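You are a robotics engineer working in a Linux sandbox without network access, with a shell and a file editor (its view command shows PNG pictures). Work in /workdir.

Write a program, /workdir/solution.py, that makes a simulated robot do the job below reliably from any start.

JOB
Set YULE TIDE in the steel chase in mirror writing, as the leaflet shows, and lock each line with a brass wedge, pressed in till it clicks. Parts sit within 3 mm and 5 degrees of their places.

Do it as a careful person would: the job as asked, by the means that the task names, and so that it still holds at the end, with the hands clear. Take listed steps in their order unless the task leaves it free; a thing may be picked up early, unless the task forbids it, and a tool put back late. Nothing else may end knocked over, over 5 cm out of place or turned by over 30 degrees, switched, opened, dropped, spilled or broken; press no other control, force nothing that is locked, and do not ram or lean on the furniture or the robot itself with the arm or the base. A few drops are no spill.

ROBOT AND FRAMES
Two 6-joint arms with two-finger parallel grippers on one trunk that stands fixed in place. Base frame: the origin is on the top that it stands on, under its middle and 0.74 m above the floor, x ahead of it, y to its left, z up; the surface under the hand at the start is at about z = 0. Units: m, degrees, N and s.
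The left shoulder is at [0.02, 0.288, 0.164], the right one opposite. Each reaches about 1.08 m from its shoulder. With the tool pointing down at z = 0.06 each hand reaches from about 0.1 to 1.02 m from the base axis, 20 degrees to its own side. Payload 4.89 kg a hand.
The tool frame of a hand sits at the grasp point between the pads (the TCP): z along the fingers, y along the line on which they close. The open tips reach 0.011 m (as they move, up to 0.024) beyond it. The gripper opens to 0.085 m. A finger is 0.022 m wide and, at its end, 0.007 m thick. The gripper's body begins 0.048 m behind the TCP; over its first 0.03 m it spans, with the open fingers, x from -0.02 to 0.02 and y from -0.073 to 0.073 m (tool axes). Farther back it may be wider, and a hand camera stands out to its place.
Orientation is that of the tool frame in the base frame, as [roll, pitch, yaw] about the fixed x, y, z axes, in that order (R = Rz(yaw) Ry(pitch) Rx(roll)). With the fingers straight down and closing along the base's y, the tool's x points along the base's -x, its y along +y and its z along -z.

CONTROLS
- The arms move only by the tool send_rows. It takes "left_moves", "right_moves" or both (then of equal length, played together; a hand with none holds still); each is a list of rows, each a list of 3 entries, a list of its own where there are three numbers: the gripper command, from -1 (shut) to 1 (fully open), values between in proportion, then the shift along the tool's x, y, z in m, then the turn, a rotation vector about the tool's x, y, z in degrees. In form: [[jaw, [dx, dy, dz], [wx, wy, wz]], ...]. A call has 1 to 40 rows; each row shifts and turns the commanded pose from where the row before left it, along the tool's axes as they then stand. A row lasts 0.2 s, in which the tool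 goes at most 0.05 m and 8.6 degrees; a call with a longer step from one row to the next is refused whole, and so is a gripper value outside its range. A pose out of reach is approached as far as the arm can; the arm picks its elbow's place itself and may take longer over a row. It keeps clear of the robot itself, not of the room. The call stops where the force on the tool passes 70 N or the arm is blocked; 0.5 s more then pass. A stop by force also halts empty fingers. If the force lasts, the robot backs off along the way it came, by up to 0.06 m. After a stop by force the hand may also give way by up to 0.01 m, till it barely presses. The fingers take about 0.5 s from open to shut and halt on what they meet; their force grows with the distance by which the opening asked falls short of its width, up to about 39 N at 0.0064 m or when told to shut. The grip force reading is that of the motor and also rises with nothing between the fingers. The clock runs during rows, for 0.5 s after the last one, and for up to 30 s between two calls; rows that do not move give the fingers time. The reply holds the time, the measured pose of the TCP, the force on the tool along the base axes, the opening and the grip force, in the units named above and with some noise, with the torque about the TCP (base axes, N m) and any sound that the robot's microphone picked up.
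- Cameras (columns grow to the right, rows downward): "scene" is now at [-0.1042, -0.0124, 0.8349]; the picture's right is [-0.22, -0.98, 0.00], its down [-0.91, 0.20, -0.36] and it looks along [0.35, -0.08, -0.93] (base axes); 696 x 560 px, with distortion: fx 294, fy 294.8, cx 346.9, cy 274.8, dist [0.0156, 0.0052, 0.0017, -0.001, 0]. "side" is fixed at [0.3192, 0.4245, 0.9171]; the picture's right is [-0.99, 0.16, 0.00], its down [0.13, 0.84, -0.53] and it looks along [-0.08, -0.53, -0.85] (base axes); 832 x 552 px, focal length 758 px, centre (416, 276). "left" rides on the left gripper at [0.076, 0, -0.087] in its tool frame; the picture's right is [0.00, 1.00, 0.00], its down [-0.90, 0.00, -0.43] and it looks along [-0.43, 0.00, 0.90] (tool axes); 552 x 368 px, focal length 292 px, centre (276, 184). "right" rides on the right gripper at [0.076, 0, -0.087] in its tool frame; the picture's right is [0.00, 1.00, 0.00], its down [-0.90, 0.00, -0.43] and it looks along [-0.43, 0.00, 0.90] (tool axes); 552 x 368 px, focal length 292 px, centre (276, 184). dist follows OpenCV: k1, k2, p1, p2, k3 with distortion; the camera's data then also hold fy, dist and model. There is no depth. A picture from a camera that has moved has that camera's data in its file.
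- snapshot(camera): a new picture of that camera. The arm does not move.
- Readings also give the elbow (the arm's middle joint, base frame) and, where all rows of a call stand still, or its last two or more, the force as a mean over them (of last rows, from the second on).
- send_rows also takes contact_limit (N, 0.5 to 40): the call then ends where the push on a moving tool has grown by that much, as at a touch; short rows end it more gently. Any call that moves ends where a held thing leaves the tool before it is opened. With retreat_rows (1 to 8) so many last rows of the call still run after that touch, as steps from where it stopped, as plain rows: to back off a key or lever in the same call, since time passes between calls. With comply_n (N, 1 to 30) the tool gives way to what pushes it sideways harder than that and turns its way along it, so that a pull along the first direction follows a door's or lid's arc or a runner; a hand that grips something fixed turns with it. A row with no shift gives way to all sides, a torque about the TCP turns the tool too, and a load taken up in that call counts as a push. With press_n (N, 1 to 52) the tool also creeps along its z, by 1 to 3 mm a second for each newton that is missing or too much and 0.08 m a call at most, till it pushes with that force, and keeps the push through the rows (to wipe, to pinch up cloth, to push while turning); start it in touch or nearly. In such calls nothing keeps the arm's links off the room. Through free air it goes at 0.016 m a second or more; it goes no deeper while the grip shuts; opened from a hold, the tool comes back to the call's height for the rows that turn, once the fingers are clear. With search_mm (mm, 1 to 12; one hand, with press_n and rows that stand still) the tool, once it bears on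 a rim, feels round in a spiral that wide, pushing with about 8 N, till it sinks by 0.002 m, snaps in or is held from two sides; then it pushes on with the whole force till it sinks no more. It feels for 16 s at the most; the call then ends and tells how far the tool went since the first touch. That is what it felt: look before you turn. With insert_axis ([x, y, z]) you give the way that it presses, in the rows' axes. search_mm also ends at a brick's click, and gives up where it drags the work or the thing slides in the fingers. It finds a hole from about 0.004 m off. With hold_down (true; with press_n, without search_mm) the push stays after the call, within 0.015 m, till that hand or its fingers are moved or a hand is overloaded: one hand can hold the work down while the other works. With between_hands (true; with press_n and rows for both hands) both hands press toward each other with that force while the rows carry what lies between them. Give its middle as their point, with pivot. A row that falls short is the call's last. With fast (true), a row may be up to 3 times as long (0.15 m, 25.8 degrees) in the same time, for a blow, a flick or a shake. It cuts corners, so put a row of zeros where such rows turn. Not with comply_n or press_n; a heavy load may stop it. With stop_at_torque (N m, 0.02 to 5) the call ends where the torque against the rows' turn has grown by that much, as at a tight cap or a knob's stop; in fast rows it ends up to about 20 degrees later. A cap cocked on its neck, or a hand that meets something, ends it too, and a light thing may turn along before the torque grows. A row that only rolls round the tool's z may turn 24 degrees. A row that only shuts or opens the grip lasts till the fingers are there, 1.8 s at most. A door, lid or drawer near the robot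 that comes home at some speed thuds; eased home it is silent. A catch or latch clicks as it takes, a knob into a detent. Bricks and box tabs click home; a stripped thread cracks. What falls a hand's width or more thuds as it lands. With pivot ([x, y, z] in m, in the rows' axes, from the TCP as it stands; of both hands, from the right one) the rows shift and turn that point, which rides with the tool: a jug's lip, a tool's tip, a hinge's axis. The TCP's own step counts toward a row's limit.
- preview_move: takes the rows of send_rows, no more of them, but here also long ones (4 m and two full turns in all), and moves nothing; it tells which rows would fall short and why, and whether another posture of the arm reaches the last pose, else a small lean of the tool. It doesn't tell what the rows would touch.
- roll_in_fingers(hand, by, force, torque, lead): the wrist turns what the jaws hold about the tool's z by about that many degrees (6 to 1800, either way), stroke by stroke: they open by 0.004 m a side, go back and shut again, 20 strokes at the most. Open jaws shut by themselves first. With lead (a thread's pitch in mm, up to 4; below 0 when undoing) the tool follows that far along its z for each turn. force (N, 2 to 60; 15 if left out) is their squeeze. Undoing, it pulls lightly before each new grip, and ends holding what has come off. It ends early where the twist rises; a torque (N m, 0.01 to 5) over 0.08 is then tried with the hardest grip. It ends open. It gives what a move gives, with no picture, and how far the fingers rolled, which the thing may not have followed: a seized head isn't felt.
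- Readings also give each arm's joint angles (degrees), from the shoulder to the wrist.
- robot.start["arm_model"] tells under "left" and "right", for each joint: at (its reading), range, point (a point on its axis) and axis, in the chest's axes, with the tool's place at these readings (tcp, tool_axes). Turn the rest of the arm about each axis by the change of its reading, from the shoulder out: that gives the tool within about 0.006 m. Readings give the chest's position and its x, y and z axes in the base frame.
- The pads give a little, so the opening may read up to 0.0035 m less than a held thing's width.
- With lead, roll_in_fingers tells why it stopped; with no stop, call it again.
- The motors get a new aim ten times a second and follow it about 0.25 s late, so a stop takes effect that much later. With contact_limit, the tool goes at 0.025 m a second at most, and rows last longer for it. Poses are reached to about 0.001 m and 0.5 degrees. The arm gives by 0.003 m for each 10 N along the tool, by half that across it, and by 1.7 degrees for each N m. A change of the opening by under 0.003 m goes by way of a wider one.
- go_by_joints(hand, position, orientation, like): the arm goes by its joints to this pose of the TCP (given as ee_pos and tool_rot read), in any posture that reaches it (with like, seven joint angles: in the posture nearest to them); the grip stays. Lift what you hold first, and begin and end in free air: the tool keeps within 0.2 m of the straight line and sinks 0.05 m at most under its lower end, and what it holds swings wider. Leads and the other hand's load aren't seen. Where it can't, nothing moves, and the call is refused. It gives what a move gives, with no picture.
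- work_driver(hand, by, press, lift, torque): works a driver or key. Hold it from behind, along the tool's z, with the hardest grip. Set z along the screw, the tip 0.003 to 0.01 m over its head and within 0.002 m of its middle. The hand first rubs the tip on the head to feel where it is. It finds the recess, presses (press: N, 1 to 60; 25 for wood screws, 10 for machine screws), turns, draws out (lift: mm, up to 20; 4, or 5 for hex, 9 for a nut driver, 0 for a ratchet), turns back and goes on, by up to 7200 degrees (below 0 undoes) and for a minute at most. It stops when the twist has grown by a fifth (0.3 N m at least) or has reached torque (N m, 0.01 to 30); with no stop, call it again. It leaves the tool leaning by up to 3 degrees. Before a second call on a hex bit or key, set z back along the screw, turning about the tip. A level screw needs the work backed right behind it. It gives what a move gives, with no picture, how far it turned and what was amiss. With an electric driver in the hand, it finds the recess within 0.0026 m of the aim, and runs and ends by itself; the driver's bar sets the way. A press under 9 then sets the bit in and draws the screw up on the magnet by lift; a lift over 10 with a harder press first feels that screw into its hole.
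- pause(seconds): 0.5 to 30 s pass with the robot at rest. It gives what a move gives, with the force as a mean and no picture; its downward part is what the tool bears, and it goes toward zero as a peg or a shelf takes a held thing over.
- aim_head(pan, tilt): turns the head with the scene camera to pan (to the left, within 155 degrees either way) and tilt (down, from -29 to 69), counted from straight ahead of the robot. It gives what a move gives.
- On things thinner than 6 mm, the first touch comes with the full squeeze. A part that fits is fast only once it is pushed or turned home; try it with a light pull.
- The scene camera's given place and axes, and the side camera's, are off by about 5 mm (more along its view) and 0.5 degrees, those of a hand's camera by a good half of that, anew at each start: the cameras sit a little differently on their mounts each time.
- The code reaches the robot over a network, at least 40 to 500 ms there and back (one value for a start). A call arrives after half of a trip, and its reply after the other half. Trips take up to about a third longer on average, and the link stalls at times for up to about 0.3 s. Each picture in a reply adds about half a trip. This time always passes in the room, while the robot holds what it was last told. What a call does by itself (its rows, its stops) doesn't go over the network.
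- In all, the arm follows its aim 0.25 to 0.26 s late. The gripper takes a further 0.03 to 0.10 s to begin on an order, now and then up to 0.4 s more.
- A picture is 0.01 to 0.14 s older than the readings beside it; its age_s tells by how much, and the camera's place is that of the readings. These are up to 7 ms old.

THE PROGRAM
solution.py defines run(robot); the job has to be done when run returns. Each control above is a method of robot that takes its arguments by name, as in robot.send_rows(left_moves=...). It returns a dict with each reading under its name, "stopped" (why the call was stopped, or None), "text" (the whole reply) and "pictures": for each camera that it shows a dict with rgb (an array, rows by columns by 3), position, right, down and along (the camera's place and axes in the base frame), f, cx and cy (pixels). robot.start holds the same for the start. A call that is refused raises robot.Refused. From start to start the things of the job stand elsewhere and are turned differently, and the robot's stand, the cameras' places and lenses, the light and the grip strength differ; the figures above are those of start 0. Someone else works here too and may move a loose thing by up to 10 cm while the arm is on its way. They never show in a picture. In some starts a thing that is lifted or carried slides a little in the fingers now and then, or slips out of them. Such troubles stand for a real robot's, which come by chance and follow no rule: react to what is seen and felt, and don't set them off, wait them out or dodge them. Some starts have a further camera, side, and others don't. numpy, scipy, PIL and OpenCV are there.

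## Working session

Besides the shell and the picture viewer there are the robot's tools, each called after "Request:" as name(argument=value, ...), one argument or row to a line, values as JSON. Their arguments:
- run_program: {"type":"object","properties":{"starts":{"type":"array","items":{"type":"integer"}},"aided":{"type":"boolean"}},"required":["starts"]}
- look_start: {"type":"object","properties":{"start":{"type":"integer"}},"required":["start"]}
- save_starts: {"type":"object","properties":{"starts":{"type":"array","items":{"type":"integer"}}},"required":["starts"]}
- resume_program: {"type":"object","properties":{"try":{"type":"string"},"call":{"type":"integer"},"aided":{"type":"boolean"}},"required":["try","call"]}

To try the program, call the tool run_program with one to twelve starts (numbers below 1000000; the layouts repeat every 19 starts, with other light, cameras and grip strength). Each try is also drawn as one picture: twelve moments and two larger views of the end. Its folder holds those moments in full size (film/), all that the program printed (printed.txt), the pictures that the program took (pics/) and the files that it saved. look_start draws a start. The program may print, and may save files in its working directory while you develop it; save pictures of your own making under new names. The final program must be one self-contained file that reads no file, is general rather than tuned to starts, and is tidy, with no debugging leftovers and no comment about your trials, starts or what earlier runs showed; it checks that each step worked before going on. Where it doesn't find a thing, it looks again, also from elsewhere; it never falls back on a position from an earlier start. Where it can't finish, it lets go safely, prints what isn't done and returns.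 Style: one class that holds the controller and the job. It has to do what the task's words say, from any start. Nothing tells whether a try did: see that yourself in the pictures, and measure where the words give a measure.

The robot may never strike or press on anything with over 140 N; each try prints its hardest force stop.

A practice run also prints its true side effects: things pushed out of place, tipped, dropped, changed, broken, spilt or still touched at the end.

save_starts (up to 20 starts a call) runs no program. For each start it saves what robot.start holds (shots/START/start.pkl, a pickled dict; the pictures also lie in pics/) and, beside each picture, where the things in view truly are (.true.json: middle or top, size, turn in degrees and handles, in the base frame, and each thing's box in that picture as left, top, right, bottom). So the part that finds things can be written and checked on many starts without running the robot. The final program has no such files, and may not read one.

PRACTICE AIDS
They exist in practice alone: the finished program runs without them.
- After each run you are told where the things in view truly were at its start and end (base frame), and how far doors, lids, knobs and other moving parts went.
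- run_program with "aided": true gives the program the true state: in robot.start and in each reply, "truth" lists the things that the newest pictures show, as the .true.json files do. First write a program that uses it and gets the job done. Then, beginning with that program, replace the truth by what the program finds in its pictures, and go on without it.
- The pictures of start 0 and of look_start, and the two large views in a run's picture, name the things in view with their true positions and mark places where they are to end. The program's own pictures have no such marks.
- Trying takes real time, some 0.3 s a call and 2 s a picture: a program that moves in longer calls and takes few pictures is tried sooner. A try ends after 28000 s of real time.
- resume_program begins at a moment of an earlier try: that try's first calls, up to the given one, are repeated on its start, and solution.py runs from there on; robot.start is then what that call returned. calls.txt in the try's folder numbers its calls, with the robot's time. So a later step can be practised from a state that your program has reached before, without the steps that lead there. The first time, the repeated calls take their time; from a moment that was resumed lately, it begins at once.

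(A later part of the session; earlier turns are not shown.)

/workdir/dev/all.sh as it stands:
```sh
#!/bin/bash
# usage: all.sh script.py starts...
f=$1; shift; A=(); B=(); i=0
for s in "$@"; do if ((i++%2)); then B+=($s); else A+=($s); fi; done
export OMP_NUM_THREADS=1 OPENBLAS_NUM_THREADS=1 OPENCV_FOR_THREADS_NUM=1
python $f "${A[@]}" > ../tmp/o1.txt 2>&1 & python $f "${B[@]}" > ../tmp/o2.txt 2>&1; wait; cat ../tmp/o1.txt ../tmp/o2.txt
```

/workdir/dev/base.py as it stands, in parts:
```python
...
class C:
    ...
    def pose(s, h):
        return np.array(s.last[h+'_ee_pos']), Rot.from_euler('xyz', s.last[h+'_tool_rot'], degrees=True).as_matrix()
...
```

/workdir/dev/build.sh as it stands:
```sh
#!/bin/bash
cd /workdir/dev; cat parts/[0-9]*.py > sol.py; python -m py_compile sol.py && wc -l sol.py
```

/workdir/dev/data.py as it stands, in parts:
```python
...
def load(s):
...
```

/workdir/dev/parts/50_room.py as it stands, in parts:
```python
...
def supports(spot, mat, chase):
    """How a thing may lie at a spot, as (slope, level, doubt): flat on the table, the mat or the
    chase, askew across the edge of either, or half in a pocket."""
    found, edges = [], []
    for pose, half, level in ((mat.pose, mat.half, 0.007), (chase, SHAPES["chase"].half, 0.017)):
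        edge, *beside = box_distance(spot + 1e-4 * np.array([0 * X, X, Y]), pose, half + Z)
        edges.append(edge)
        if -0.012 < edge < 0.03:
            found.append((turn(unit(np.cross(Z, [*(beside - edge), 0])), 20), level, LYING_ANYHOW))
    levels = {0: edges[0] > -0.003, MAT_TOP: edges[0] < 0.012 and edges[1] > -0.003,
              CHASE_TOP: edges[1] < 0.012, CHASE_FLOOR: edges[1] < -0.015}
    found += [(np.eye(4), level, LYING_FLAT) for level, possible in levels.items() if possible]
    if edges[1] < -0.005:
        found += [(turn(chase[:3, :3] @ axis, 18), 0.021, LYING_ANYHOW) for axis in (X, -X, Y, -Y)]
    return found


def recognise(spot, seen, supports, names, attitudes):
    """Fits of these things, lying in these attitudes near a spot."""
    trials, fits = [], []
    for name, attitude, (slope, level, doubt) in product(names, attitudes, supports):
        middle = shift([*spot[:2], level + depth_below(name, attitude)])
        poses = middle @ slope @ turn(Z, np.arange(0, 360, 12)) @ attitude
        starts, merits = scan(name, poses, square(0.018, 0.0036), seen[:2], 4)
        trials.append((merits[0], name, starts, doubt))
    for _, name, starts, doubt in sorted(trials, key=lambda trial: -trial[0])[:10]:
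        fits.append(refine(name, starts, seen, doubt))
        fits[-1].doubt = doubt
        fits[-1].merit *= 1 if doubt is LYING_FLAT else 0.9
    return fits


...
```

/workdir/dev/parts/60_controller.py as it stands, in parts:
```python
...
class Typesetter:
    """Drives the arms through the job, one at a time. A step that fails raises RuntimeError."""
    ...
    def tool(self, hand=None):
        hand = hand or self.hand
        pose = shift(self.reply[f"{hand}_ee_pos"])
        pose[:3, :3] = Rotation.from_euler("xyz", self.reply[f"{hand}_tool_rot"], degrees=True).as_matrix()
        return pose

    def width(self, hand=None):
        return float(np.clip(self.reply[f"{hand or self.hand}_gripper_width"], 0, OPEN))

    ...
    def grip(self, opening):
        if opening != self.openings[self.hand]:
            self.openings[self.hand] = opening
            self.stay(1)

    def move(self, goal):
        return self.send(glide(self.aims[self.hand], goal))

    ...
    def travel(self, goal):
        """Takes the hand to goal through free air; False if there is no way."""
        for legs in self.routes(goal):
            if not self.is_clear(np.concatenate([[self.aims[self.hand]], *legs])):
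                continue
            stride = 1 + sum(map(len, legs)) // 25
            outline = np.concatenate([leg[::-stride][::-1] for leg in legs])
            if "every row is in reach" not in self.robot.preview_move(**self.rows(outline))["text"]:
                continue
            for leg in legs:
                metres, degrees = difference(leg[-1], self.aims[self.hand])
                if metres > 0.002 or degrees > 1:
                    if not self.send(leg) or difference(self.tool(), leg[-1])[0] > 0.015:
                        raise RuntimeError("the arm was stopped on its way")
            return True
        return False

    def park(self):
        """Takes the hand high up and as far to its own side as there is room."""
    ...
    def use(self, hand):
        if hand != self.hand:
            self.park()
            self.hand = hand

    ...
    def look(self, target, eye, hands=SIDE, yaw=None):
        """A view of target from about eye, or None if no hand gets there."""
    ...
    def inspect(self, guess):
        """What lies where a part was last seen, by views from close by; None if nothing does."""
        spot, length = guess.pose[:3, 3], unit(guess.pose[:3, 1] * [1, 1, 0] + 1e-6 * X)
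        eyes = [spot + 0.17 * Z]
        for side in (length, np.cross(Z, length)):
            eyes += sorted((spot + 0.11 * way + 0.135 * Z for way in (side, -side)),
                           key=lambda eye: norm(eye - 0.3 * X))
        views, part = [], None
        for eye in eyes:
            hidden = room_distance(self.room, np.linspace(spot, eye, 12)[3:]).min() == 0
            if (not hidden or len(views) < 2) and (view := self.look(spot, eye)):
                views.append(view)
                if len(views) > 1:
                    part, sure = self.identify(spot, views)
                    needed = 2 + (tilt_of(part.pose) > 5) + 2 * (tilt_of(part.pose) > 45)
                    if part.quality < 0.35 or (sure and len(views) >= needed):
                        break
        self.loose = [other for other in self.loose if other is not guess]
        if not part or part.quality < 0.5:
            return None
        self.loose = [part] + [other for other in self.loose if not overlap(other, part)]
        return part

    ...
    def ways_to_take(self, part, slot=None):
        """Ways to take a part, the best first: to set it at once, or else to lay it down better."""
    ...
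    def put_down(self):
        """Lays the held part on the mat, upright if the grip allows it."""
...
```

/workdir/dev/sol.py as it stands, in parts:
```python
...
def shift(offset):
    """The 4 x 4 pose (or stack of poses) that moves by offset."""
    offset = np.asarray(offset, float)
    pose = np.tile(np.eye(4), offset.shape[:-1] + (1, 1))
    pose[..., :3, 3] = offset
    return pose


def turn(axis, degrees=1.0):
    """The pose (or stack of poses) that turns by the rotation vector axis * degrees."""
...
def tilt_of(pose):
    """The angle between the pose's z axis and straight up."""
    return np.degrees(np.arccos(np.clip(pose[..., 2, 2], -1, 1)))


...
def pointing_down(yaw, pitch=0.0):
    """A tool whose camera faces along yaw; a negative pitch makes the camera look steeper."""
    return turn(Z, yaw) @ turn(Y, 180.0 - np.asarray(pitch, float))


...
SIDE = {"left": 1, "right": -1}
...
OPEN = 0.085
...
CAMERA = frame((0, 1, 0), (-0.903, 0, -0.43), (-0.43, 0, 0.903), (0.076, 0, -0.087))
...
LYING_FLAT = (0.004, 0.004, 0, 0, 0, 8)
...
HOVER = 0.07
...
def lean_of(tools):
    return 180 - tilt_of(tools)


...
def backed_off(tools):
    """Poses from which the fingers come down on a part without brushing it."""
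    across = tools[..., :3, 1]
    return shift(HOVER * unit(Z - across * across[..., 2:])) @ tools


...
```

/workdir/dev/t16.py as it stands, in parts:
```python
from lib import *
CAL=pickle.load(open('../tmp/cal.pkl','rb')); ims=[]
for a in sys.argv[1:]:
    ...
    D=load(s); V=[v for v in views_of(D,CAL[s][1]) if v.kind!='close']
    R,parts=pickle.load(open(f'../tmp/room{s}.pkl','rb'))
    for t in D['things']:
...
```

View /workdir/tmp/a.png

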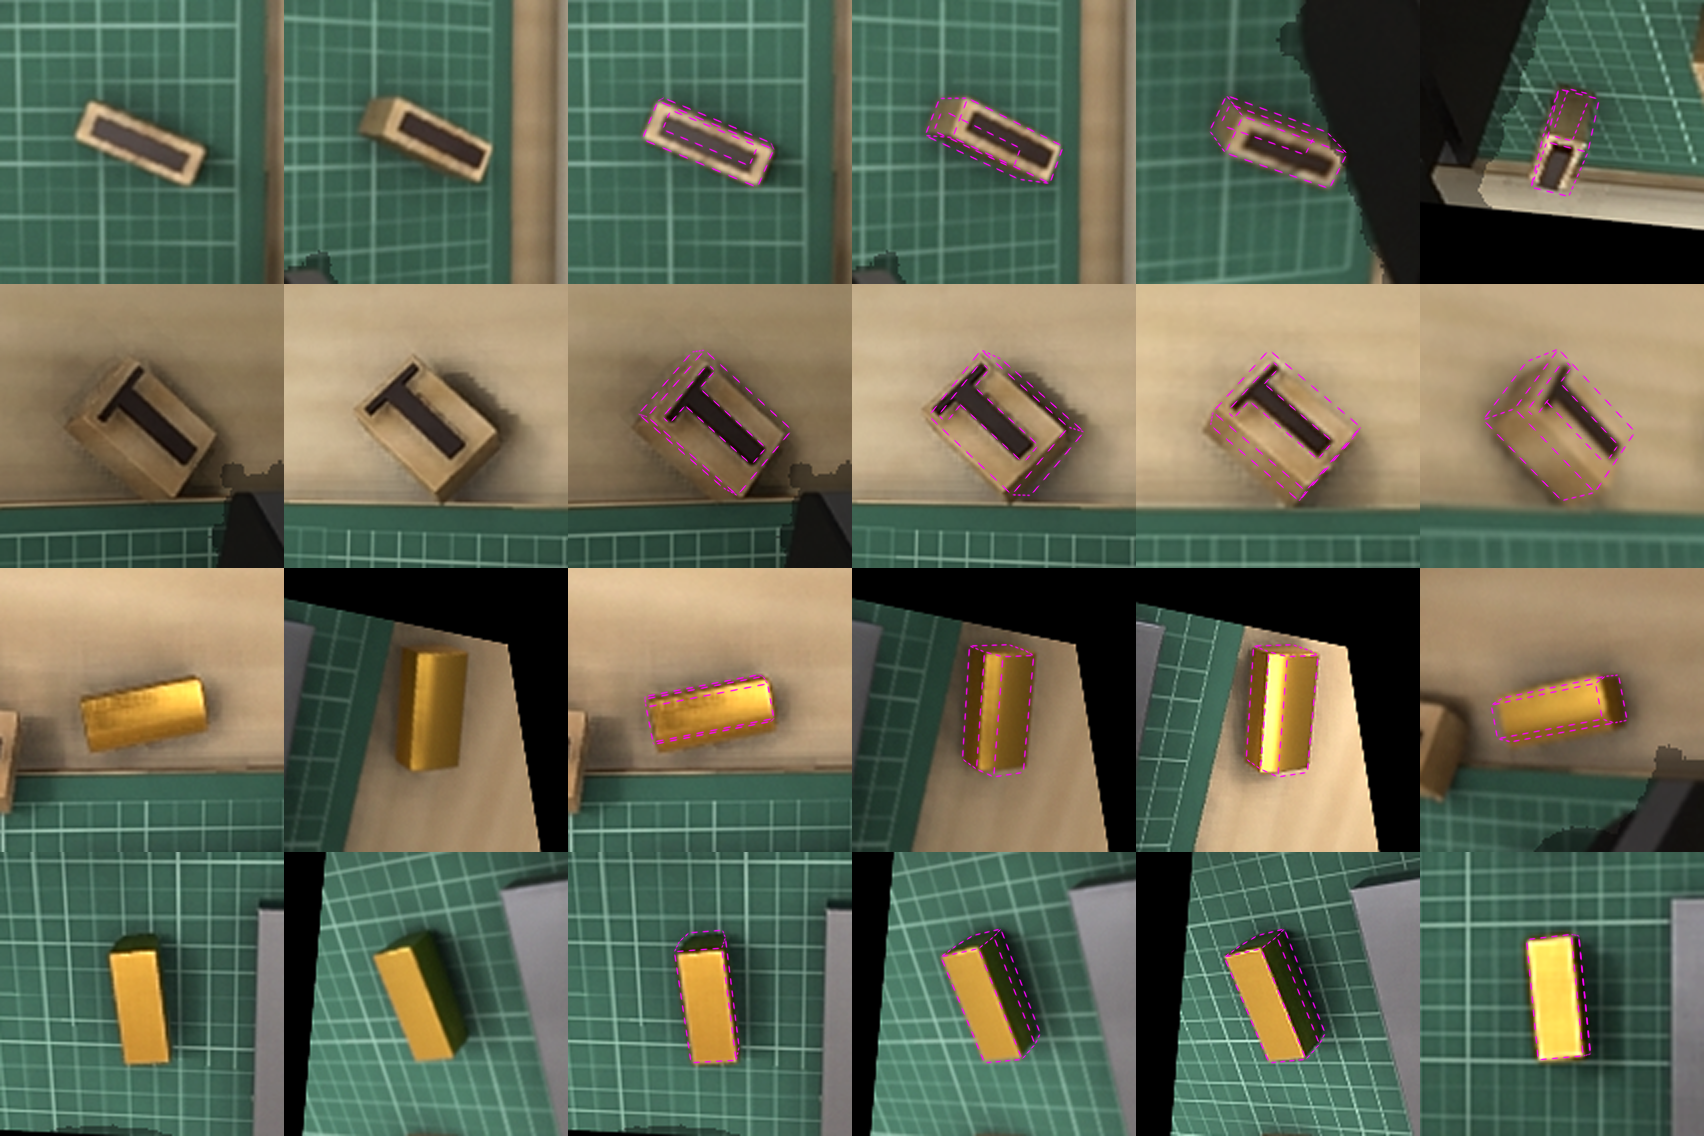

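```bash
cd /workdir/dev
python - <<'EOF'
p='/workdir/dev/parts/50_room.py'; s=open(p).read()
s=s.replace("if -0.012 < edge < 0.03:","if -0.015 < edge < 0.038:")
s=s.replace('''        fits[-1].doubt = doubt
        fits[-1].merit *= 1 if doubt is LYING_FLAT else 0.9
''','''        fits[-1].merit *= (1 if doubt is LYING_FLAT else 0.9) * (1 if tilt_of(starts[0]) < 135 else 0.85)
''')
open(p,'w').write(s)
p='/workdir/dev/parts/60_controller.py'; s=open(p).read()
s=s.replace('''                    if part.quality < 0.35 or (sure and len(views) >= needed):
                        break
''','''                    if part.quality < 0.35 or (sure and len(views) >= needed):
                        break
                    spot = part.pose[:3, 3]
''')
open(p,'w').write(s)
EOF
./build.sh
cat > t20.py <<'EOF'
# offline planner test with a perfect fake robot
from lib import *
CAL=pickle.load(open('../tmp/cal.pkl','rb'))
class Fake:
    Refused=KeyError
    def __init__(s):
        s.T={h:shift([0.5,0.25*SIDE[h],0.31])@pointing_down(0) for h in SIDE}; s.w=dict.fromkeys(SIDE,OPEN); s.start=s.read(); s.n=0; s.rows=0; s.hold=0
    def read(s):
        r=dict(text='',stopped=None)
        for h,T in s.T.items(): r[h+'_ee_pos']=T[:3,3].copy(); r[h+'_tool_rot']=Rotation.from_matrix(T[:3,:3]).as_euler('xyz',degrees=True); r[h+'_gripper_width']=s.w[h]
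        return r
    def send_rows(s,**kw):
        s.n+=1
        for h in SIDE:
            for j,d,w in kw.get(h+'_moves',[]):
                assert norm(d)<=0.05 and norm(w)<=8.6
                s.T[h]=s.T[h]@shift(d)@turn(w); s.w[h]=max((j+1)/2*OPEN,s.hold); s.rows+=1
        return s.read()
    def preview_move(s,**kw): return dict(text='every row is in reach')
    def pause(s,**kw): return s.read()
def desc(t,way,part):
    G=inv(way.pose)@way.tool
    return '%s c%.1f %s lean%.0f ax%d sp%.0f'%(way.hand[0],way.cost,'SET' if way.slot else 'shift',lean_of(way.tool),np.abs(G[:3,1]).argmax(),(way.opening-way.width)*1e3)
for s in map(int,sys.argv[1:]):
    R,parts=pickle.load(open(f'../tmp/room{s}.pkl','rb')); f=Fake(); t=Typesetter(f); t.room=R; t.chase=CAL[s][0]; t.picture=lambda:True; t.follow_held=lambda v:None
    t.loose=[p for p in parts if p.quality>0.5 or tilt_of(p.pose)<5]
    for h in SIDE: t.hand=h; t.park()
    out=[]; t0=time.time()
    for slot in t.slots:
        for n in range(4):
            c=sorted(t.loose,key=lambda p:-p.odds.get(slot.name,0))
            part=c[0]
            if part.odds.get(slot.name,0)<0.75: out.append(slot.name+' MISSING'); break
            part.name=slot.name
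            if tilt_of(part.pose)>135: part.pose=part.pose@turn(Y,180 if slot.name=='I' else 90)
            spot=part.pose[:3,3]
            lk=t.look(spot,spot+0.17*Z); off=norm((t.tool()@CAMERA)[:3,3]-spot-0.17*Z)
            if not lk or off>0.06: out.append('%s look %s %.2f'%(slot.name,lk,off))
            k=0
            for way in t.ways_to_take(part,slot):
                t.use(way.hand); t.grip(way.opening)
                if t.travel(backed_off(way.tool)): break
                k+=1
            else: out.append('%s NO WAY (%d) at %s tilt %.0f'%(slot.name,k,spot.round(3),tilt_of(part.pose))); break
            if k or way.cost>3: out.append('%s%s t%.0f k%d %s'%(slot.name,(spot[:2]*1e3).round(),tilt_of(part.pose),k,desc(t,way,part)))
            t.move(way.tool); f.hold=way.width; t.grip(0); t.held=SimpleNamespace(name=part.name,pose=inv(t.tool())@way.pose,width=way.width); t.loose=[p for p in t.loose if p is not part]; t.move(backed_off(way.tool))
            if way.slot:
                g=t.chase@slot.pose@inv(t.held.pose)
                if not t.travel(shift(HOVER*Z)@g): out.append(slot.name+' NO ROUTE')
                f.hold=0; t.held=None; t.grip(0.05); slot.filled=True; break
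            try: t.put_down(); out.append('   laid %s t%.0f lean %.0f'%((t.loose[0].pose[:2,3]*1e3).round(),tilt_of(t.loose[0].pose),lean_of(t.tool())))
            except RuntimeError as e: out.append(str(e)); t.held=None; break
            f.hold=0
    print('==',s,'calls',f.n,'rows',f.rows,'%.0f s'%(time.time()-t0)); print('\n'.join('   '+o for o in out))
EOF
time ./all.sh t20.py $(seq 0 18)
```

```text
1328 sol.py
Traceback (most recent call last):
  File "/workdir/dev/t20.py", line 27, in <module>
    for h in SIDE: t.hand=h; t.park()
                             ~~~~~~^^
  File "/workdir/dev/sol.py", line 948, in park
    if self.arm_margin(self.hand, pose) > 0.005 and self.travel(pose):
       ~~~~~~~~~~~~~~~^^^^^^^^^^^^^^^^^
  File "/workdir/dev/sol.py", line 871, in arm_margin
    (room_distance(self.room, joints) - joints[..., 3]).min(-1) - 0.015], axis=0)
     ~~~~~~~~~~~~~^^^^^^^^^^^^^^^^^^^
  File "/workdir/dev/sol.py", line 628, in room_distance
    over = np.maximum(points[..., 2:].astype(np.float32) - LEVELS, 0)
                      ~~~~~~~~~~~~~~~~~~~~~~~~~~~~~~~~~~~^~~~~~~~
ValueError: operands could not be broadcast together with shapes (6,2) (16,) 
Traceback (most recent call last):
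  File "/workdir/dev/t20.py", line 27, in <module>
    for h in SIDE: t.hand=h; t.park()
                             ~~~~~~^^
  File "/workdir/dev/sol.py", line 948, in park
    if self.arm_margin(self.hand, pose) > 0.005 and self.travel(pose):
       ~~~~~~~~~~~~~~~^^^^^^^^^^^^^^^^^
  File "/workdir/dev/sol.py", line 871, in arm_margin
    (room_distance(self.room, joints) - joints[..., 3]).min(-1) - 0.015], axis=0)
     ~~~~~~~~~~~~~^^^^^^^^^^^^^^^^^^^
  File "/workdir/dev/sol.py", line 628, in room_distance
    over = np.maximum(points[..., 2:].astype(np.float32) - LEVELS, 0)
                      ~~~~~~~~~~~~~~~~~~~~~~~~~~~~~~~~~~~^~~~~~~~
ValueError: operands could not be broadcast together with shapes (6,2) (16,) 
real	0m1.186s
user	0m1.761s
sys	0m0.296s
```

```bash
cd /workdir/dev
sed -i 's/points\[\.\.\., 2:\]\.astype(np\.float32) - LEVELS/points[..., 2:3].astype(np.float32) - LEVELS/' parts/50_room.py; ./build.sh; wc -l parts/*; time ./all.sh t20.py $(seq 0 18)
```

```text
1328 sol.py
   11 parts/00_head.py
  112 parts/10_geometry.py
   78 parts/20_robot.py
  103 parts/30_shapes.py
  246 parts/40_vision.py
  150 parts/50_room.py
   62 parts/55_grasps.py
  566 parts/60_controller.py
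 1328 total
== 0 calls 213 rows 1139 40 s
   Y look True 0.07
   Y NO WAY (16) at [0.149 0.225 0.017] tilt 12
   U[ 287. -309.] t0 k0 r c12.7 shift lean30 ax0 sp14
      laid [ 234. -204.] t0 lean 30
   U[ 234. -204.] t0 k0 r c10.6 shift lean30 ax0 sp14
      laid [ 234. -204.] t0 lean 30
   U[ 234. -204.] t0 k0 r c10.6 shift lean30 ax0 sp14
      laid [ 234. -204.] t0 lean 30
   U[ 234. -204.] t0 k0 r c10.6 shift lean30 ax0 sp14
      laid [ 234. -204.] t0 lean 30
   E[ 219. -286.] t0 k0 r c11.7 shift lean50 ax1 sp14
      laid [ 216. -294.] t0 lean 50
   E[ 216. -294.] t0 k0 r c11.7 shift lean50 ax1 sp14
      laid [ 216. -294.] t0 lean 50
   E[ 216. -294.] t0 k0 r c11.7 shift lean50 ax1 sp14
      laid [ 216. -294.] t0 lean 50
   E[ 216. -294.] t0 k0 r c11.7 shift lean50 ax1 sp14
      laid [ 216. -294.] t0 lean 50
   wedge[ 129. -196.] t0 k0 r c12.8 shift lean40 ax1 sp14
      laid [414. -24.] t0 lean 40
   I[148.  36.] t21 k1 r c2.4 SET lean21 ax1 sp14
   E[ 216. -294.] t0 k0 r c11.8 shift lean50 ax1 sp14
      laid [ 216. -294.] t0 lean 50
   E[ 216. -294.] t0 k0 r c11.7 shift lean50 ax1 sp14
      laid [ 216. -294.] t0 lean 50
   E[ 216. -294.] t0 k0 r c11.7 shift lean50 ax1 sp14
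      laid [ 216. -294.] t0 lean 50
   E[ 216. -294.] t0 k0 r c11.7 shift lean50 ax1 sp14
      laid [ 216. -294.] t0 lean 50
   wedge NO WAY (0) at [ 0.238 -0.411  0.01 ] tilt 0
== 2 calls 230 rows 1313 82 s
   T[ 279. -264.] t0 k0 r c10.9 shift lean30 ax1 sp14
      laid [ 252. -240.] t0 lean 30
   T[ 252. -240.] t0 k0 r c10.6 shift lean30 ax1 sp14
      laid [ 252. -240.] t0 lean 30
   T[ 252. -240.] t0 k0 r c10.6 shift lean30 ax1 sp14
      laid [ 252. -240.] t0 lean 30
   T[ 252. -240.] t0 k0 r c10.6 shift lean30 ax1 sp14
      laid [ 252. -240.] t0 lean 30
   I[195. 176.] t90 k0 l c23.4 shift lean30 ax1 sp14
      laid [306. 228.] t90 lean 30
   I[306. 228.] t90 k0 l c22.0 shift lean20 ax1 sp14
      laid [306. 228.] t90 lean 20
   I[306. 228.] t90 k0 l c22.0 shift lean20 ax1 sp14
      laid [306. 228.] t90 lean 20
   I[306. 228.] t90 k0 l c22.0 shift lean20 ax1 sp14
      laid [306. 228.] t90 lean 20
   D[259. 306.] t24 k0 l c12.3 shift lean28 ax0 sp14
      laid [360. 174.] t0 lean 50
   E[472. 180.] t0 k0 r c11.7 shift lean10 ax0 sp14
      laid [468.  84.] t0 lean 10
   E[468.  84.] t0 k0 l c10.7 shift lean0 ax0 sp14
      laid [468.  84.] t0 lean 0
   E[468.  84.] t0 k0 l c10.3 shift lean0 ax0 sp14
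      laid [468.  84.] t0 lean 0
   E[468.  84.] t0 k0 l c10.3 shift lean0 ax0 sp14
      laid [468.  84.] t0 lean 0
== 4 calls 232 rows 1455 47 s
   Y[243. 228.] t0 k0 l c12.1 shift lean40 ax1 sp14
      laid [270. 192.] t0 lean 40
   wedge[ 106. -106.] t0 k0 l c3.1 SET lean0 ax1 sp14
   T[  94. -202.] t0 k0 r c14.7 shift lean30 ax0 sp14
      laid [ 162. -186.] t0 lean 30
   T[ 162. -186.] t0 k0 r c10.6 shift lean30 ax0 sp14
      laid [ 162. -168.] t0 lean 30
   T[ 162. -168.] t0 k0 r c10.6 shift lean30 ax0 sp14
      laid [ 162. -168.] t0 lean 30
   T[ 162. -168.] t0 k0 r c10.6 shift lean30 ax0 sp14
      laid [ 162. -168.] t0 lean 30
   I[106.  41.] t21 k0 r c10.7 shift lean6 ax0 sp14
      laid [360. -60.] t0 lean 20
   D NO WAY (0) at [0.421 0.28  0.02 ] tilt 19
   E[356. 177.] t0 k0 r c11.1 shift lean10 ax0 sp14
      laid [360.  84.] t0 lean 10
   wedge[ 325. -306.] t90 k0 l c27.9 shift lean30 ax1 sp14
      laid [270. 156.] t180 lean 60
   wedge[270. 156.] t90 k4 l c21.1 shift lean20 ax1 sp14
      laid [270. 156.] t90 lean 20
   wedge[270. 156.] t90 k2 l c21.3 shift lean20 ax1 sp14
      laid [270. 156.] t90 lean 20
   wedge[270. 156.] t90 k2 l c21.3 shift lean20 ax1 sp14
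      laid [270. 156.] t90 lean 20
== 6 calls 122 rows 685 9 s
   Y NO WAY (0) at [0.504 0.332 0.02 ] tilt 0
   E[463. 269.] t0 k0 l c11.0 shift lean30 ax0 sp14
      laid [396. 282.] t0 lean 30
   T[ 126. -153.] t0 k0 r c10.6 shift lean30 ax1 sp14
      laid [ 270. -150.] t0 lean 30
== 8 calls 125 rows 722 12 s
   U[ 239. -314.] t0 k0 r c11.3 shift lean40 ax1 sp14
      laid [ 252. -312.] t0 lean 40
   U[ 252. -312.] t0 k0 r c11.3 shift lean30 ax1 sp14
      laid [ 270. -294.] t0 lean 30
   U[ 270. -294.] t0 k0 l c4.2 SET lean0 ax1 sp14
   L[ 196. -168.] t0 k0 r c11.2 shift lean30 ax1 sp14
      laid [ 270. -258.] t0 lean 30
   L[ 270. -258.] t0 k0 l c4.0 SET lean0 ax1 sp14
   wedge look True 0.07
   wedge NO WAY (0) at [ 0.216 -0.409  0.008] tilt 90
   wedge look True 0.07
   wedge NO WAY (0) at [ 0.216 -0.409  0.008] tilt 90
== 10 calls 196 rows 1153 23 s
   Y[202. 142.] t15 k0 r c3.5 SET lean15 ax1 sp14
   U[ 237. -255.] t0 k0 r c11.6 shift lean20 ax0 sp14
      laid [ 252. -150.] t0 lean 20
   wedge[ 160. -306.] t0 k0 r c14.1 shift lean60 ax1 sp14
      laid [ 252. -240.] t0 lean 60
   wedge[ 252. -240.] t0 k0 r c11.5 shift lean30 ax1 sp14
      laid [ 252. -240.] t0 lean 30
   wedge[ 252. -240.] t0 k0 r c11.5 shift lean30 ax1 sp14
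      laid [ 252. -240.] t0 lean 30
   wedge[ 252. -240.] t0 k0 r c11.5 shift lean30 ax1 sp14
      laid [ 252. -240.] t0 lean 30
   wedge[ 252. -240.] t0 k0 r c11.5 shift lean30 ax1 sp14
      laid [ 252. -240.] t0 lean 30
   wedge[ 252. -240.] t0 k0 r c11.5 shift lean30 ax1 sp14
      laid [ 252. -240.] t0 lean 30
   wedge[ 252. -240.] t0 k0 r c11.5 shift lean30 ax1 sp14
      laid [ 252. -240.] t0 lean 30
   wedge[ 252. -240.] t0 k0 r c11.5 shift lean30 ax1 sp14
      laid [ 252. -240.] t0 lean 30
== 12 calls 229 rows 1349 29 s
   Y[438.  87.] t0 k0 l c10.7 shift lean0 ax0 sp14
      laid [414.  84.] t0 lean 0
   U[ 307. -267.] t0 k0 l c5.2 SET lean0 ax1 sp14
   L[179. 277.] t0 k0 l c12.4 shift lean30 ax1 sp14
      laid [252. 246.] t0 lean 30
   L[252. 246.] t0 k0 l c10.6 shift lean30 ax1 sp14
      laid [252. 246.] t0 lean 30
   L[252. 246.] t0 k0 l c10.6 shift lean30 ax1 sp14
      laid [252. 246.] t0 lean 30
   L[252. 246.] t0 k0 l c10.6 shift lean30 ax1 sp14
      laid [252. 246.] t0 lean 30
   E[ 373. -280.] t2 k0 l c12.6 shift lean22 ax1 sp14
      laid [414.  12.] t0 lean 20
   D[452. 283.] t0 k0 r c12.8 shift lean30 ax1 sp14
      laid [414.  12.] t0 lean 30
   E[375. 280.] t0 k0 l c11.5 shift lean40 ax0 sp14
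      laid [378. 264.] t0 lean 40
   E[378. 264.] t0 k0 l c11.1 shift lean30 ax0 sp14
      laid [378. 246.] t0 lean 30
   wedge[432. -75.] t0 k0 l c11.2 shift lean10 ax0 sp14
      laid [414.  12.] t0 lean 10
== 14 calls 192 rows 1128 25 s
   U[ 150. -204.] t0 k0 r c11.1 shift lean30 ax1 sp14
      laid [ 288. -150.] t0 lean 30
   T[479.  94.] t0 k0 l c10.4 shift lean20 ax0 sp14
      laid [468.  84.] t0 lean 20
   I[343. 291.] t2 k0 l c11.4 shift lean38 ax0 sp14
      laid [360. 264.] t0 lean 40
   I[360. 264.] t0 k0 l c10.9 shift lean30 ax0 sp14
      laid [360. 246.] t0 lean 30
   D[274. 267.] t0 k0 r c3.9 SET lean0 ax1 sp14
   wedge[ 246. -234.] t0 k0 r c10.8 shift lean20 ax0 sp14
      laid [ 252. -204.] t0 lean 20
   wedge[ 252. -204.] t0 k0 r c10.3 shift lean20 ax0 sp14
      laid [ 252. -204.] t0 lean 20
   wedge[ 252. -204.] t0 k0 r c10.3 shift lean20 ax0 sp14
      laid [ 252. -204.] t0 lean 20
   wedge[ 252. -204.] t0 k0 r c10.3 shift lean20 ax0 sp14
      laid [ 252. -204.] t0 lean 20
== 16 calls 223 rows 1332 39 s
   U[ 288. -274.] t0 k0 r c12.2 shift lean30 ax1 sp14
      laid [ 414. -132.] t0 lean 30
   L[166. 259.] t0 k0 l c11.7 shift lean50 ax0 sp14
      laid [252. 228.] t0 lean 50
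   L[252. 228.] t0 k0 l c10.7 shift lean20 ax0 sp14
      laid [324. 156.] t0 lean 20
   E[ 276. -206.] t0 k0 l c3.4 SET lean0 ax1 sp14
   wedge[ 145. -136.] t90 k0 r c24.5 shift lean30 ax1 sp8
      laid [324. 156.] t90 lean 30
   wedge[324. 156.] t90 k0 r c17.1 shift lean30 ax1 sp14
      laid [324. 156.] t0 lean 60
   T[87. 17.] t0 k0 r c13.2 shift lean30 ax0 sp14
      laid [ 216. -150.] t0 lean 30
   T[ 216. -150.] t0 k0 r c10.3 shift lean20 ax0 sp14
      laid [ 216. -150.] t0 lean 20
   T[ 216. -150.] t0 k0 r c10.3 shift lean20 ax0 sp14
      laid [ 216. -150.] t0 lean 20
   T[ 216. -150.] t0 k0 r c10.3 shift lean20 ax0 sp14
      laid [ 216. -150.] t0 lean 20
   D NO WAY (0) at [0.232 0.317 0.018] tilt 14
   E[135. 118.] t0 k0 l c10.6 shift lean20 ax0 sp14
      laid [324. 156.] t0 lean 20
== 18 calls 187 rows 1067 24 s
   Y[434. -72.] t0 k0 r c10.3 shift lean0 ax0 sp14
      laid [414. -78.] t0 lean 0
   U[  94. -284.] t0 k0 r c12.8 shift lean60 ax0 sp14
      laid [414. -60.] t0 lean 60
   L[138. 121.] t90 k0 r c12.7 shift lean40 ax1 sp14
      laid [414.  -6.] t0 lean 50
   T NO WAY (0) at [ 0.211 -0.398  0.018] tilt 21
   E[414. 176.] t0 k0 r c11.7 shift lean10 ax1 sp14
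      laid [414.  48.] t0 lean 10
   wedge[ 209. -296.] t0 k0 r c12.4 shift lean40 ax1 sp14
      laid [ 216. -276.] t0 lean 40
   wedge[ 216. -276.] t0 k0 r c12.0 shift lean40 ax1 sp14
      laid [ 216. -276.] t0 lean 40
   wedge[ 216. -276.] t0 k0 r c12.0 shift lean40 ax1 sp14
      laid [ 216. -276.] t0 lean 40
   wedge[ 216. -276.] t0 k0 r c12.0 shift lean40 ax1 sp14
      laid [ 216. -276.] t0 lean 40
== 1 calls 149 rows 854 16 s
   L[226. 346.] t0 k0 l c11.9 shift lean50 ax1 sp14
      laid [252. 336.] t0 lean 50
   L[252. 336.] t0 k0 l c11.4 shift lean40 ax1 sp14
      laid [252. 336.] t0 lean 40
   L[252. 336.] t0 k0 l c11.4 shift lean40 ax1 sp14
      laid [252. 336.] t0 lean 40
   L[252. 336.] t0 k0 l c11.4 shift lean40 ax1 sp14
      laid [252. 336.] t0 lean 40
   D[185. 192.] t0 k0 l c12.6 shift lean50 ax0 sp14
      laid [378. 264.] t0 lean 50
== 3 calls 175 rows 1176 16 s
   Y[206. 263.] t28 k0 l c12.9 shift lean32 ax1 sp14
      laid [468. 102.] t0 lean 60
   L[293. 293.] t0 k0 l c11.7 shift lean20 ax1 sp14
      laid [306. 228.] t0 lean 20
   E[482.  11.] t0 k0 r c10.3 shift lean0 ax0 sp14
      laid [468.  -6.] t0 lean 0
   I[202. 138.] t20 k0 l c10.5 shift lean20 ax0 sp14
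      laid [252. 246.] t0 lean 30
   I[252. 246.] t0 k0 r c4.0 SET lean0 ax1 sp14
   E look True 0.07
   E NO WAY (0) at [0.559 0.265 0.012] tilt 0
   wedge[ 268. -272.] t5 k0 r c11.6 shift lean26 ax0 sp14
      laid [ 270. -240.] t0 lean 30
   wedge[ 270. -240.] t0 k0 l c3.3 SET lean0 ax1 sp14
== 5 calls 199 rows 1012 27 s
   U[ 226. -188.] t0 k0 r c10.6 shift lean20 ax1 sp14
      laid [ 270. -168.] t0 lean 20
   L[183. 176.] t90 k0 l c14.5 shift lean40 ax1 sp14
      laid [306. 282.] t0 lean 50
   E[247. 374.] t0 k0 l c15.4 shift lean30 ax0 sp14
      laid [270. 282.] t0 lean 30
   E[270. 282.] t0 k0 l c10.6 shift lean30 ax0 sp14
      laid [270. 282.] t0 lean 30
   E[270. 282.] t0 k0 l c10.6 shift lean30 ax0 sp14
      laid [270. 282.] t0 lean 30
   E[270. 282.] t0 k0 l c10.6 shift lean30 ax0 sp14
      laid [270. 282.] t0 lean 30
   E[270. 282.] t0 k0 l c10.6 shift lean30 ax0 sp14
      laid [270. 282.] t0 lean 30
   E[270. 282.] t0 k0 l c10.6 shift lean30 ax0 sp14
      laid [270. 282.] t0 lean 30
   E[270. 282.] t0 k0 l c10.6 shift lean30 ax0 sp14
      laid [270. 282.] t0 lean 30
   E[270. 282.] t0 k0 l c10.6 shift lean30 ax0 sp14
      laid [270. 282.] t0 lean 30
== 7 calls 178 rows 1014 36 s
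   Y[269. 209.] t0 k0 l c10.5 shift lean20 ax0 sp14
      laid [468. 102.] t0 lean 20
   U NO WAY (8) at [ 0.275 -0.368  0.012] tilt 0
   T[188. 164.] t0 k0 l c10.9 shift lean30 ax1 sp14
      laid [270. 264.] t0 lean 30
   T[270. 264.] t0 k0 l c10.6 shift lean30 ax1 sp14
      laid [270. 264.] t0 lean 30
   T[270. 264.] t0 k0 l c10.6 shift lean30 ax1 sp14
      laid [270. 264.] t0 lean 30
   T[270. 264.] t0 k0 l c10.6 shift lean30 ax1 sp14
      laid [270. 264.] t0 lean 30
   E[189. 262.] t90 k0 l c22.1 shift lean40 ax1 sp14
      laid [378. 156.] t90 lean 40
   E[378. 156.] t90 k0 r c13.9 shift lean30 ax1 sp14
      laid [450. 156.] t0 lean 60
== 9 calls 241 rows 1470 33 s
   L[152. -16.] t16 k0 r c10.2 shift lean7 ax0 sp14
      laid [414. -24.] t0 lean 10
   E[ 414. -195.] t0 k0 l c3.7 SET lean0 ax1 sp14
   wedge[ 309. -353.] t60 k0 l c14.7 shift lean50 ax1 sp14
      laid [414.  12.] t0 lean 10
   T[ 141. -174.] t0 k0 r c13.6 shift lean30 ax0 sp14
      laid [ 216. -204.] t0 lean 30
   T[ 216. -204.] t0 k0 r c10.6 shift lean30 ax0 sp14
      laid [ 216. -204.] t0 lean 30
   T[ 216. -204.] t0 k0 r c10.6 shift lean30 ax0 sp14
      laid [ 216. -204.] t0 lean 30
   T[ 216. -204.] t0 k0 r c10.6 shift lean30 ax0 sp14
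      laid [ 216. -204.] t0 lean 30
   I[151. 213.] t0 k0 l c14.6 shift lean30 ax0 sp14
      laid [216. 192.] t0 lean 30
   I[216. 192.] t0 k2 r c4.0 SET lean0 ax1 sp14
   D[432. 120.] t0 k0 r c12.6 shift lean40 ax0 sp14
      laid [414.  12.] t0 lean 40
   E[167. 122.] t0 k0 r c3.3 SET lean0 ax1 sp14
   wedge[ 158. -267.] t19 k0 r c12.2 shift lean43 ax0 sp14
      laid [ 252. -294.] t0 lean 60
   wedge[ 252. -294.] t0 k0 r c11.5 shift lean40 ax0 sp14
      laid [ 252. -294.] t0 lean 40
   wedge[ 252. -294.] t0 k0 r c11.5 shift lean40 ax0 sp14
      laid [ 252. -294.] t0 lean 40
   wedge[ 252. -294.] t0 k0 r c11.5 shift lean40 ax0 sp14
      laid [ 252. -294.] t0 lean 40
== 11 calls 172 rows 1010 19 s
   U look True 0.07
   U NO WAY (0) at [ 0.196 -0.361  0.016] tilt 12
   E[238. 245.] t0 k0 l c12.4 shift lean20 ax1 sp14
      laid [270. 174.] t0 lean 20
   wedge[ 248. -207.] t0 k0 l c3.6 SET lean0 ax1 sp14
   I[453. 230.] t0 k0 r c13.3 shift lean30 ax1 sp14
      laid [414.  48.] t0 lean 30
   E[ 134. -137.] t0 k0 l c4.0 SET lean0 ax1 sp14
   wedge[ 128. -264.] t0 k0 r c12.7 shift lean50 ax1 sp14
      laid [ 216. -240.] t0 lean 50
   wedge[ 216. -240.] t0 k0 r c11.8 shift lean30 ax1 sp14
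      laid [ 216. -222.] t0 lean 30
   wedge[ 216. -222.] t0 k0 r c11.5 shift lean30 ax1 sp14
      laid [ 216. -222.] t0 lean 30
   wedge[ 216. -222.] t0 k0 r c11.5 shift lean30 ax1 sp14
      laid [ 216. -222.] t0 lean 30
== 13 calls 216 rows 1269 25 s
   Y[276. 236.] t0 k0 r c11.4 shift lean0 ax0 sp14
      laid [378.  66.] t0 lean 0
   U[ 464. -274.] t0 k0 r c11.8 shift lean30 ax1 sp14
      laid [ 342. -330.] t0 lean 30
   U[ 342. -330.] t0 k4 r c11.6 shift lean30 ax1 sp14
      laid [ 342. -330.] t0 lean 30
   U[ 342. -330.] t0 k4 r c11.6 shift lean30 ax1 sp14
      laid [ 342. -330.] t0 lean 30
   U[ 342. -330.] t0 k4 r c11.6 shift lean30 ax1 sp14
      laid [ 342. -330.] t0 lean 30
   wedge[ 195. -162.] t90 k0 r c13.5 shift lean50 ax1 sp14
      laid [468. -96.] t0 lean 40
   T[ 208. -226.] t28 k0 r c13.1 shift lean32 ax1 sp14
      laid [ 252. -294.] t0 lean 60
   T[ 252. -294.] t0 k0 r c11.0 shift lean30 ax1 sp14
      laid [ 270. -294.] t0 lean 30
   T[ 270. -294.] t0 k0 l c4.2 SET lean0 ax1 sp14
   I[484. 108.] t0 k0 r c11.3 shift lean10 ax0 sp14
      laid [414.  66.] t0 lean 10
   wedge[ 283. -223.] t0 k0 l c3.6 SET lean0 ax1 sp14
== 15 calls 159 rows 926 13 s
   Y[240. 278.] t0 k0 l c11.8 shift lean30 ax1 sp14
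      laid [378. 156.] t0 lean 30
   L[489. 282.] t0 k0 r c14.2 shift lean30 ax1 sp14
      laid [468.  84.] t0 lean 30
   wedge[ 247. -287.] t0 k0 r c12.2 shift lean20 ax0 sp14
      laid [ 252. -150.] t0 lean 20
   E[240. 220.] t0 k0 l c11.0 shift lean20 ax0 sp14
      laid [306. 228.] t0 lean 20
== 17 calls 198 rows 1194 21 s
   Y[114. 160.] t0 k4 l c12.1 shift lean40 ax1 sp14
      laid [324. 120.] t0 lean 40
   U[ 197. -304.] t0 k0 r c12.1 shift lean50 ax1 sp14
      laid [ 216. -294.] t0 lean 50
   U[ 216. -294.] t0 k0 r c11.7 shift lean50 ax1 sp14
      laid [ 216. -294.] t0 lean 50
   U[ 216. -294.] t0 k0 r c11.7 shift lean50 ax1 sp14
      laid [ 216. -294.] t0 lean 50
   U[ 216. -294.] t0 k0 r c11.7 shift lean50 ax1 sp14
      laid [ 216. -294.] t0 lean 50
   T[431.  40.] t0 k0 r c10.4 shift lean0 ax0 sp14
      laid [414.  48.] t0 lean 0
   E[ 334. -328.] t0 k0 l c12.7 shift lean10 ax0 sp14
      laid [414.  -6.] t0 lean 10
   wedge[ 237. -192.] t0 k0 l c3.7 SET lean0 ax1 sp14
real	5m30.304s
user	8m38.645s
sys	0m12.583s
```

```bash
cd /workdir/dev; cat t5.py; cat kin.py; python - <<'EOF'
import pickle,glob
D=pickle.load(open('../tmp/pvS.pkl','rb')); print(type(D),len(D)); print(D[0] if isinstance(D,list) else list(D.items())[0])
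s=pickle.load(open(glob.glob('../shots/*/start.pkl')[0],'rb')); print(s['arm_model']['right'])
print(glob.glob('../runs/00[2-5]*/*.pkl'))
EOF
```

```text
import pickle,re,collections
from kin import *
from scipy.optimize import least_squares
np.set_printoptions(suppress=True,precision=3,linewidth=170)
D=pickle.load(open('../runs/005_start0/pv.pkl','rb'))
cnt=collections.Counter();S=[]
for d in D:
    m=re.search(r'\(row (\d): ([^;]*); short by ([\d.]+) m and ([\d.]+)',d['t'])
    key=(d['kind'],m.group(1),m.group(2)) if m else (d['kind'],d['t'][:40])
    cnt[key]+=1
    if m and m.group(1)=='4' and 'meet' in m.group(2):
        d['p']=d['B']+unit(d['A']-d['B'])*float(m.group(3));d['why']=m.group(2);S.append(d)
for k in sorted(cnt): print(k,cnt[k])
pickle.dump(S,open('../tmp/pvS.pkl','wb'))
def seg(a,b,n=12): return a+np.linspace(0,1,n)[:,None]*(b-a)
def parts(h,p,R):
    q,P=ik(h,p,R);n=P['n'];T=lambda *v:p+R@np.array(v)
    return dict(base=(seg(P['base']*[1,1,0],P['base']),0.065),sh=(seg(P['base'],P['sh']+0.02*n),0.06),up=(seg(P['sh'],P['el0'],30),0.05),elb=(seg(P['el0'],P['el1']),0.055),fore=(seg(P['el1'],P['w1'],30),0.038),w1=(seg(P['w1']-0.02*n,P['w2']),0.04),w2=(seg(P['w2'],P['W']),0.04),w3=(seg(P['W']-0.02*P['z'],T(0,0,-0.09)),0.04),
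      gr=(np.vstack([seg(T(0,-0.055,-0.08),T(0,0.055,-0.08)),seg(T(0,-0.045,-0.04),T(0,0.045,-0.04))]),0.018),fing=(np.vstack([seg(T(0,s*0.035,-0.04),T(0,s*0.031,0.012)) for s in (-1,1)]),0.011),cam=(seg(T(0.085,-0.01,-0.105),T(0.085,0.01,-0.105)),0.02))
pole=dict(pb=(seg(np.array([0,0,0]),np.array([0,0,0.06])),0.045),pl=(seg(np.array([-0.08,0,0.08]),np.array([0.05,0,0.08])),0.025),po=(seg(np.array([0,0,0.08]),np.array([-0.12,0,0.85]),60),0.02))
res=collections.defaultdict(list)
for d in S:
    A=parts(d['h'],d['p'],d['R']);o='left' if d['h']=='right' else 'right';B=parts(o,*d['other'])
    pr=[]
    for a in ('fore','w1','w2','w3','gr','fing','cam'):
        for pre,G in (('own',{k:A[k] for k in ('base','sh','up')+(('fore',) if a in('gr','fing','cam') else ())}),('oth',B),('pole',pole)):
            for b,(Q,r) in G.items():
                if a=='fore' and pre=='own' and b=='up': continue
                pr.append((np.linalg.norm(A[a][0][:,None]-Q,axis=-1).min()-r-A[a][1],a,pre+'.'+b))
    m=min(pr);res[(d['kind'],d['why'][15:],m[1],m[2])].append(m[0])
for k in sorted(res): print(k,len(res[k]),np.percentile(res[k],[0,25,50,75,100]))
import numpy as np
from scipy.spatial.transform import Rotation as Rot
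def unit(v): return v/np.linalg.norm(v,axis=-1,keepdims=True)
def ik(h,p,R):
    """returns joints (deg) and link points in the base frame"""
    s=1 if h=='right' else -1
    M=np.array([1,s,1.]); base=np.array([0.06,-0.42,0.164])
    p=np.array(p)*M; z=R[:,2]*M; x=R[:,0]*M
    W=p-0.242*z; d=W-base; r=np.hypot(d[0],d[1])
    if r<0.135: return None
    j1=np.arctan2(d[1],d[0])-np.arcsin(0.134/r)
    f=np.array([np.cos(j1),np.sin(j1),0]);n=np.array([-f[1],f[0],0]);up=np.array([0,0,1.])
    a=unit(np.cross(z,n)); j5=np.arccos(z@n)
    w=d-0.1*a; u,v=w@f,w[2]; L=np.hypot(u,v)
    c=(L*L-0.425**2-0.392**2)/(2*0.425*0.392)
    if abs(c)>1: return None
    j3=np.arccos(c); j2=np.arctan2(u,v)-np.arctan2(0.392*np.sin(j3),0.425+0.392*c)
    j4=j2+j3+np.arctan2(a[2],a@f)
    j6=np.arctan2(np.cross(a,-x)@z,-x@a)
    el=base+0.425*(np.sin(j2)*f+np.cos(j2)*up); w1=base+u*f+v*up
    P=dict(base=base,sh=base+0.138*n,el0=el+0.138*n,el1=el+0.007*n,w1=w1+0.007*n,w2=w1+0.134*n,W=W,n=n,a=a,z=z)
    return np.degrees([j1,j2,j3,j4,j5,j6]),{k:v*M for k,v in P.items()}
if __name__=='__main__':
    import pickle;np.set_printoptions(suppress=True,precision=1)
    for l in pickle.load(open('../runs/003_start0/log.pkl','rb')):
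        print(l['h'],ik(l['h'],*l['pose'])[0],l['last'][l['h']+'_joint angles'])
<class 'list'> 483
{'h': 'left', 'kind': 0, 'A': array([0.2555713 , 0.16671781, 0.03      ]), 'B': array([0.08444641, 0.38833973, 0.03      ]), 'R': array([[ 0.78923174,  0.61409548,  0.        ],
       [ 0.61409548, -0.78923174,  0.        ],
       [ 0.        ,  0.        , -1.        ]]), 't': "left hand would fall short: row 4 (row 4: the arm would meet the robot's body; short by 0.207 m and 0.0 degrees; no clear posture reaches the last pose from here)", 'other': (array([ 0.4493, -0.36  ,  0.3597]), array([[-1.00000000e+00, -1.22464680e-16, -1.49975978e-32],
       [-1.22464680e-16,  1.00000000e+00,  1.22464680e-16],
       [ 0.00000000e+00,  1.22464680e-16, -1.00000000e+00]])), 'p': array([0.2109566 , 0.22449781, 0.03      ]), 'why': "the arm would meet the robot's body"}
{'at': [29.5, 8.44, 0.0, 88.98, 97.44, 90.0, 29.51], 'range': [[-170.0, 170.0], [-95.0, 112.0], [0.0, 0.0], [2.0, 164.0], [-66.0, 273.0], [-170.0, 170.0], [-175.0, 175.0]], 'point': [[0.06, -0.42, 0.0], [-0.008, -0.2999, 0.0], [-0.008, -0.2999, 0.0], [0.1109, -0.3832, 0.4204], [0.4492, -0.1917, 0.3698], [0.3866, -0.0812, 0.3698], [0.4737, -0.0319, 0.2698]], 'axis': [[0.0, 0.0, 1.0], [-0.4925, 0.8703, 0.0], [0.0, 0.0, 0.0], [-0.4925, 0.8703, 0.0], [0.4925, -0.8703, 0.0], [-0.8703, -0.4925, -0.0003], [0.0003, 0.0002, -1.0]], 'slides': [False, False, False, False, False, False, False], 'tcp': [0.4737, -0.0319, 0.1278], 'tool_axes': [[-1.0, 0.0001, -0.0003], [0.0001, 1.0, 0.0002], [0.0003, 0.0002, -1.0]]}
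['../runs/003_start0/log.pkl', '../runs/004_start0/log.pkl', '../runs/005_start0/pv.pkl']
```

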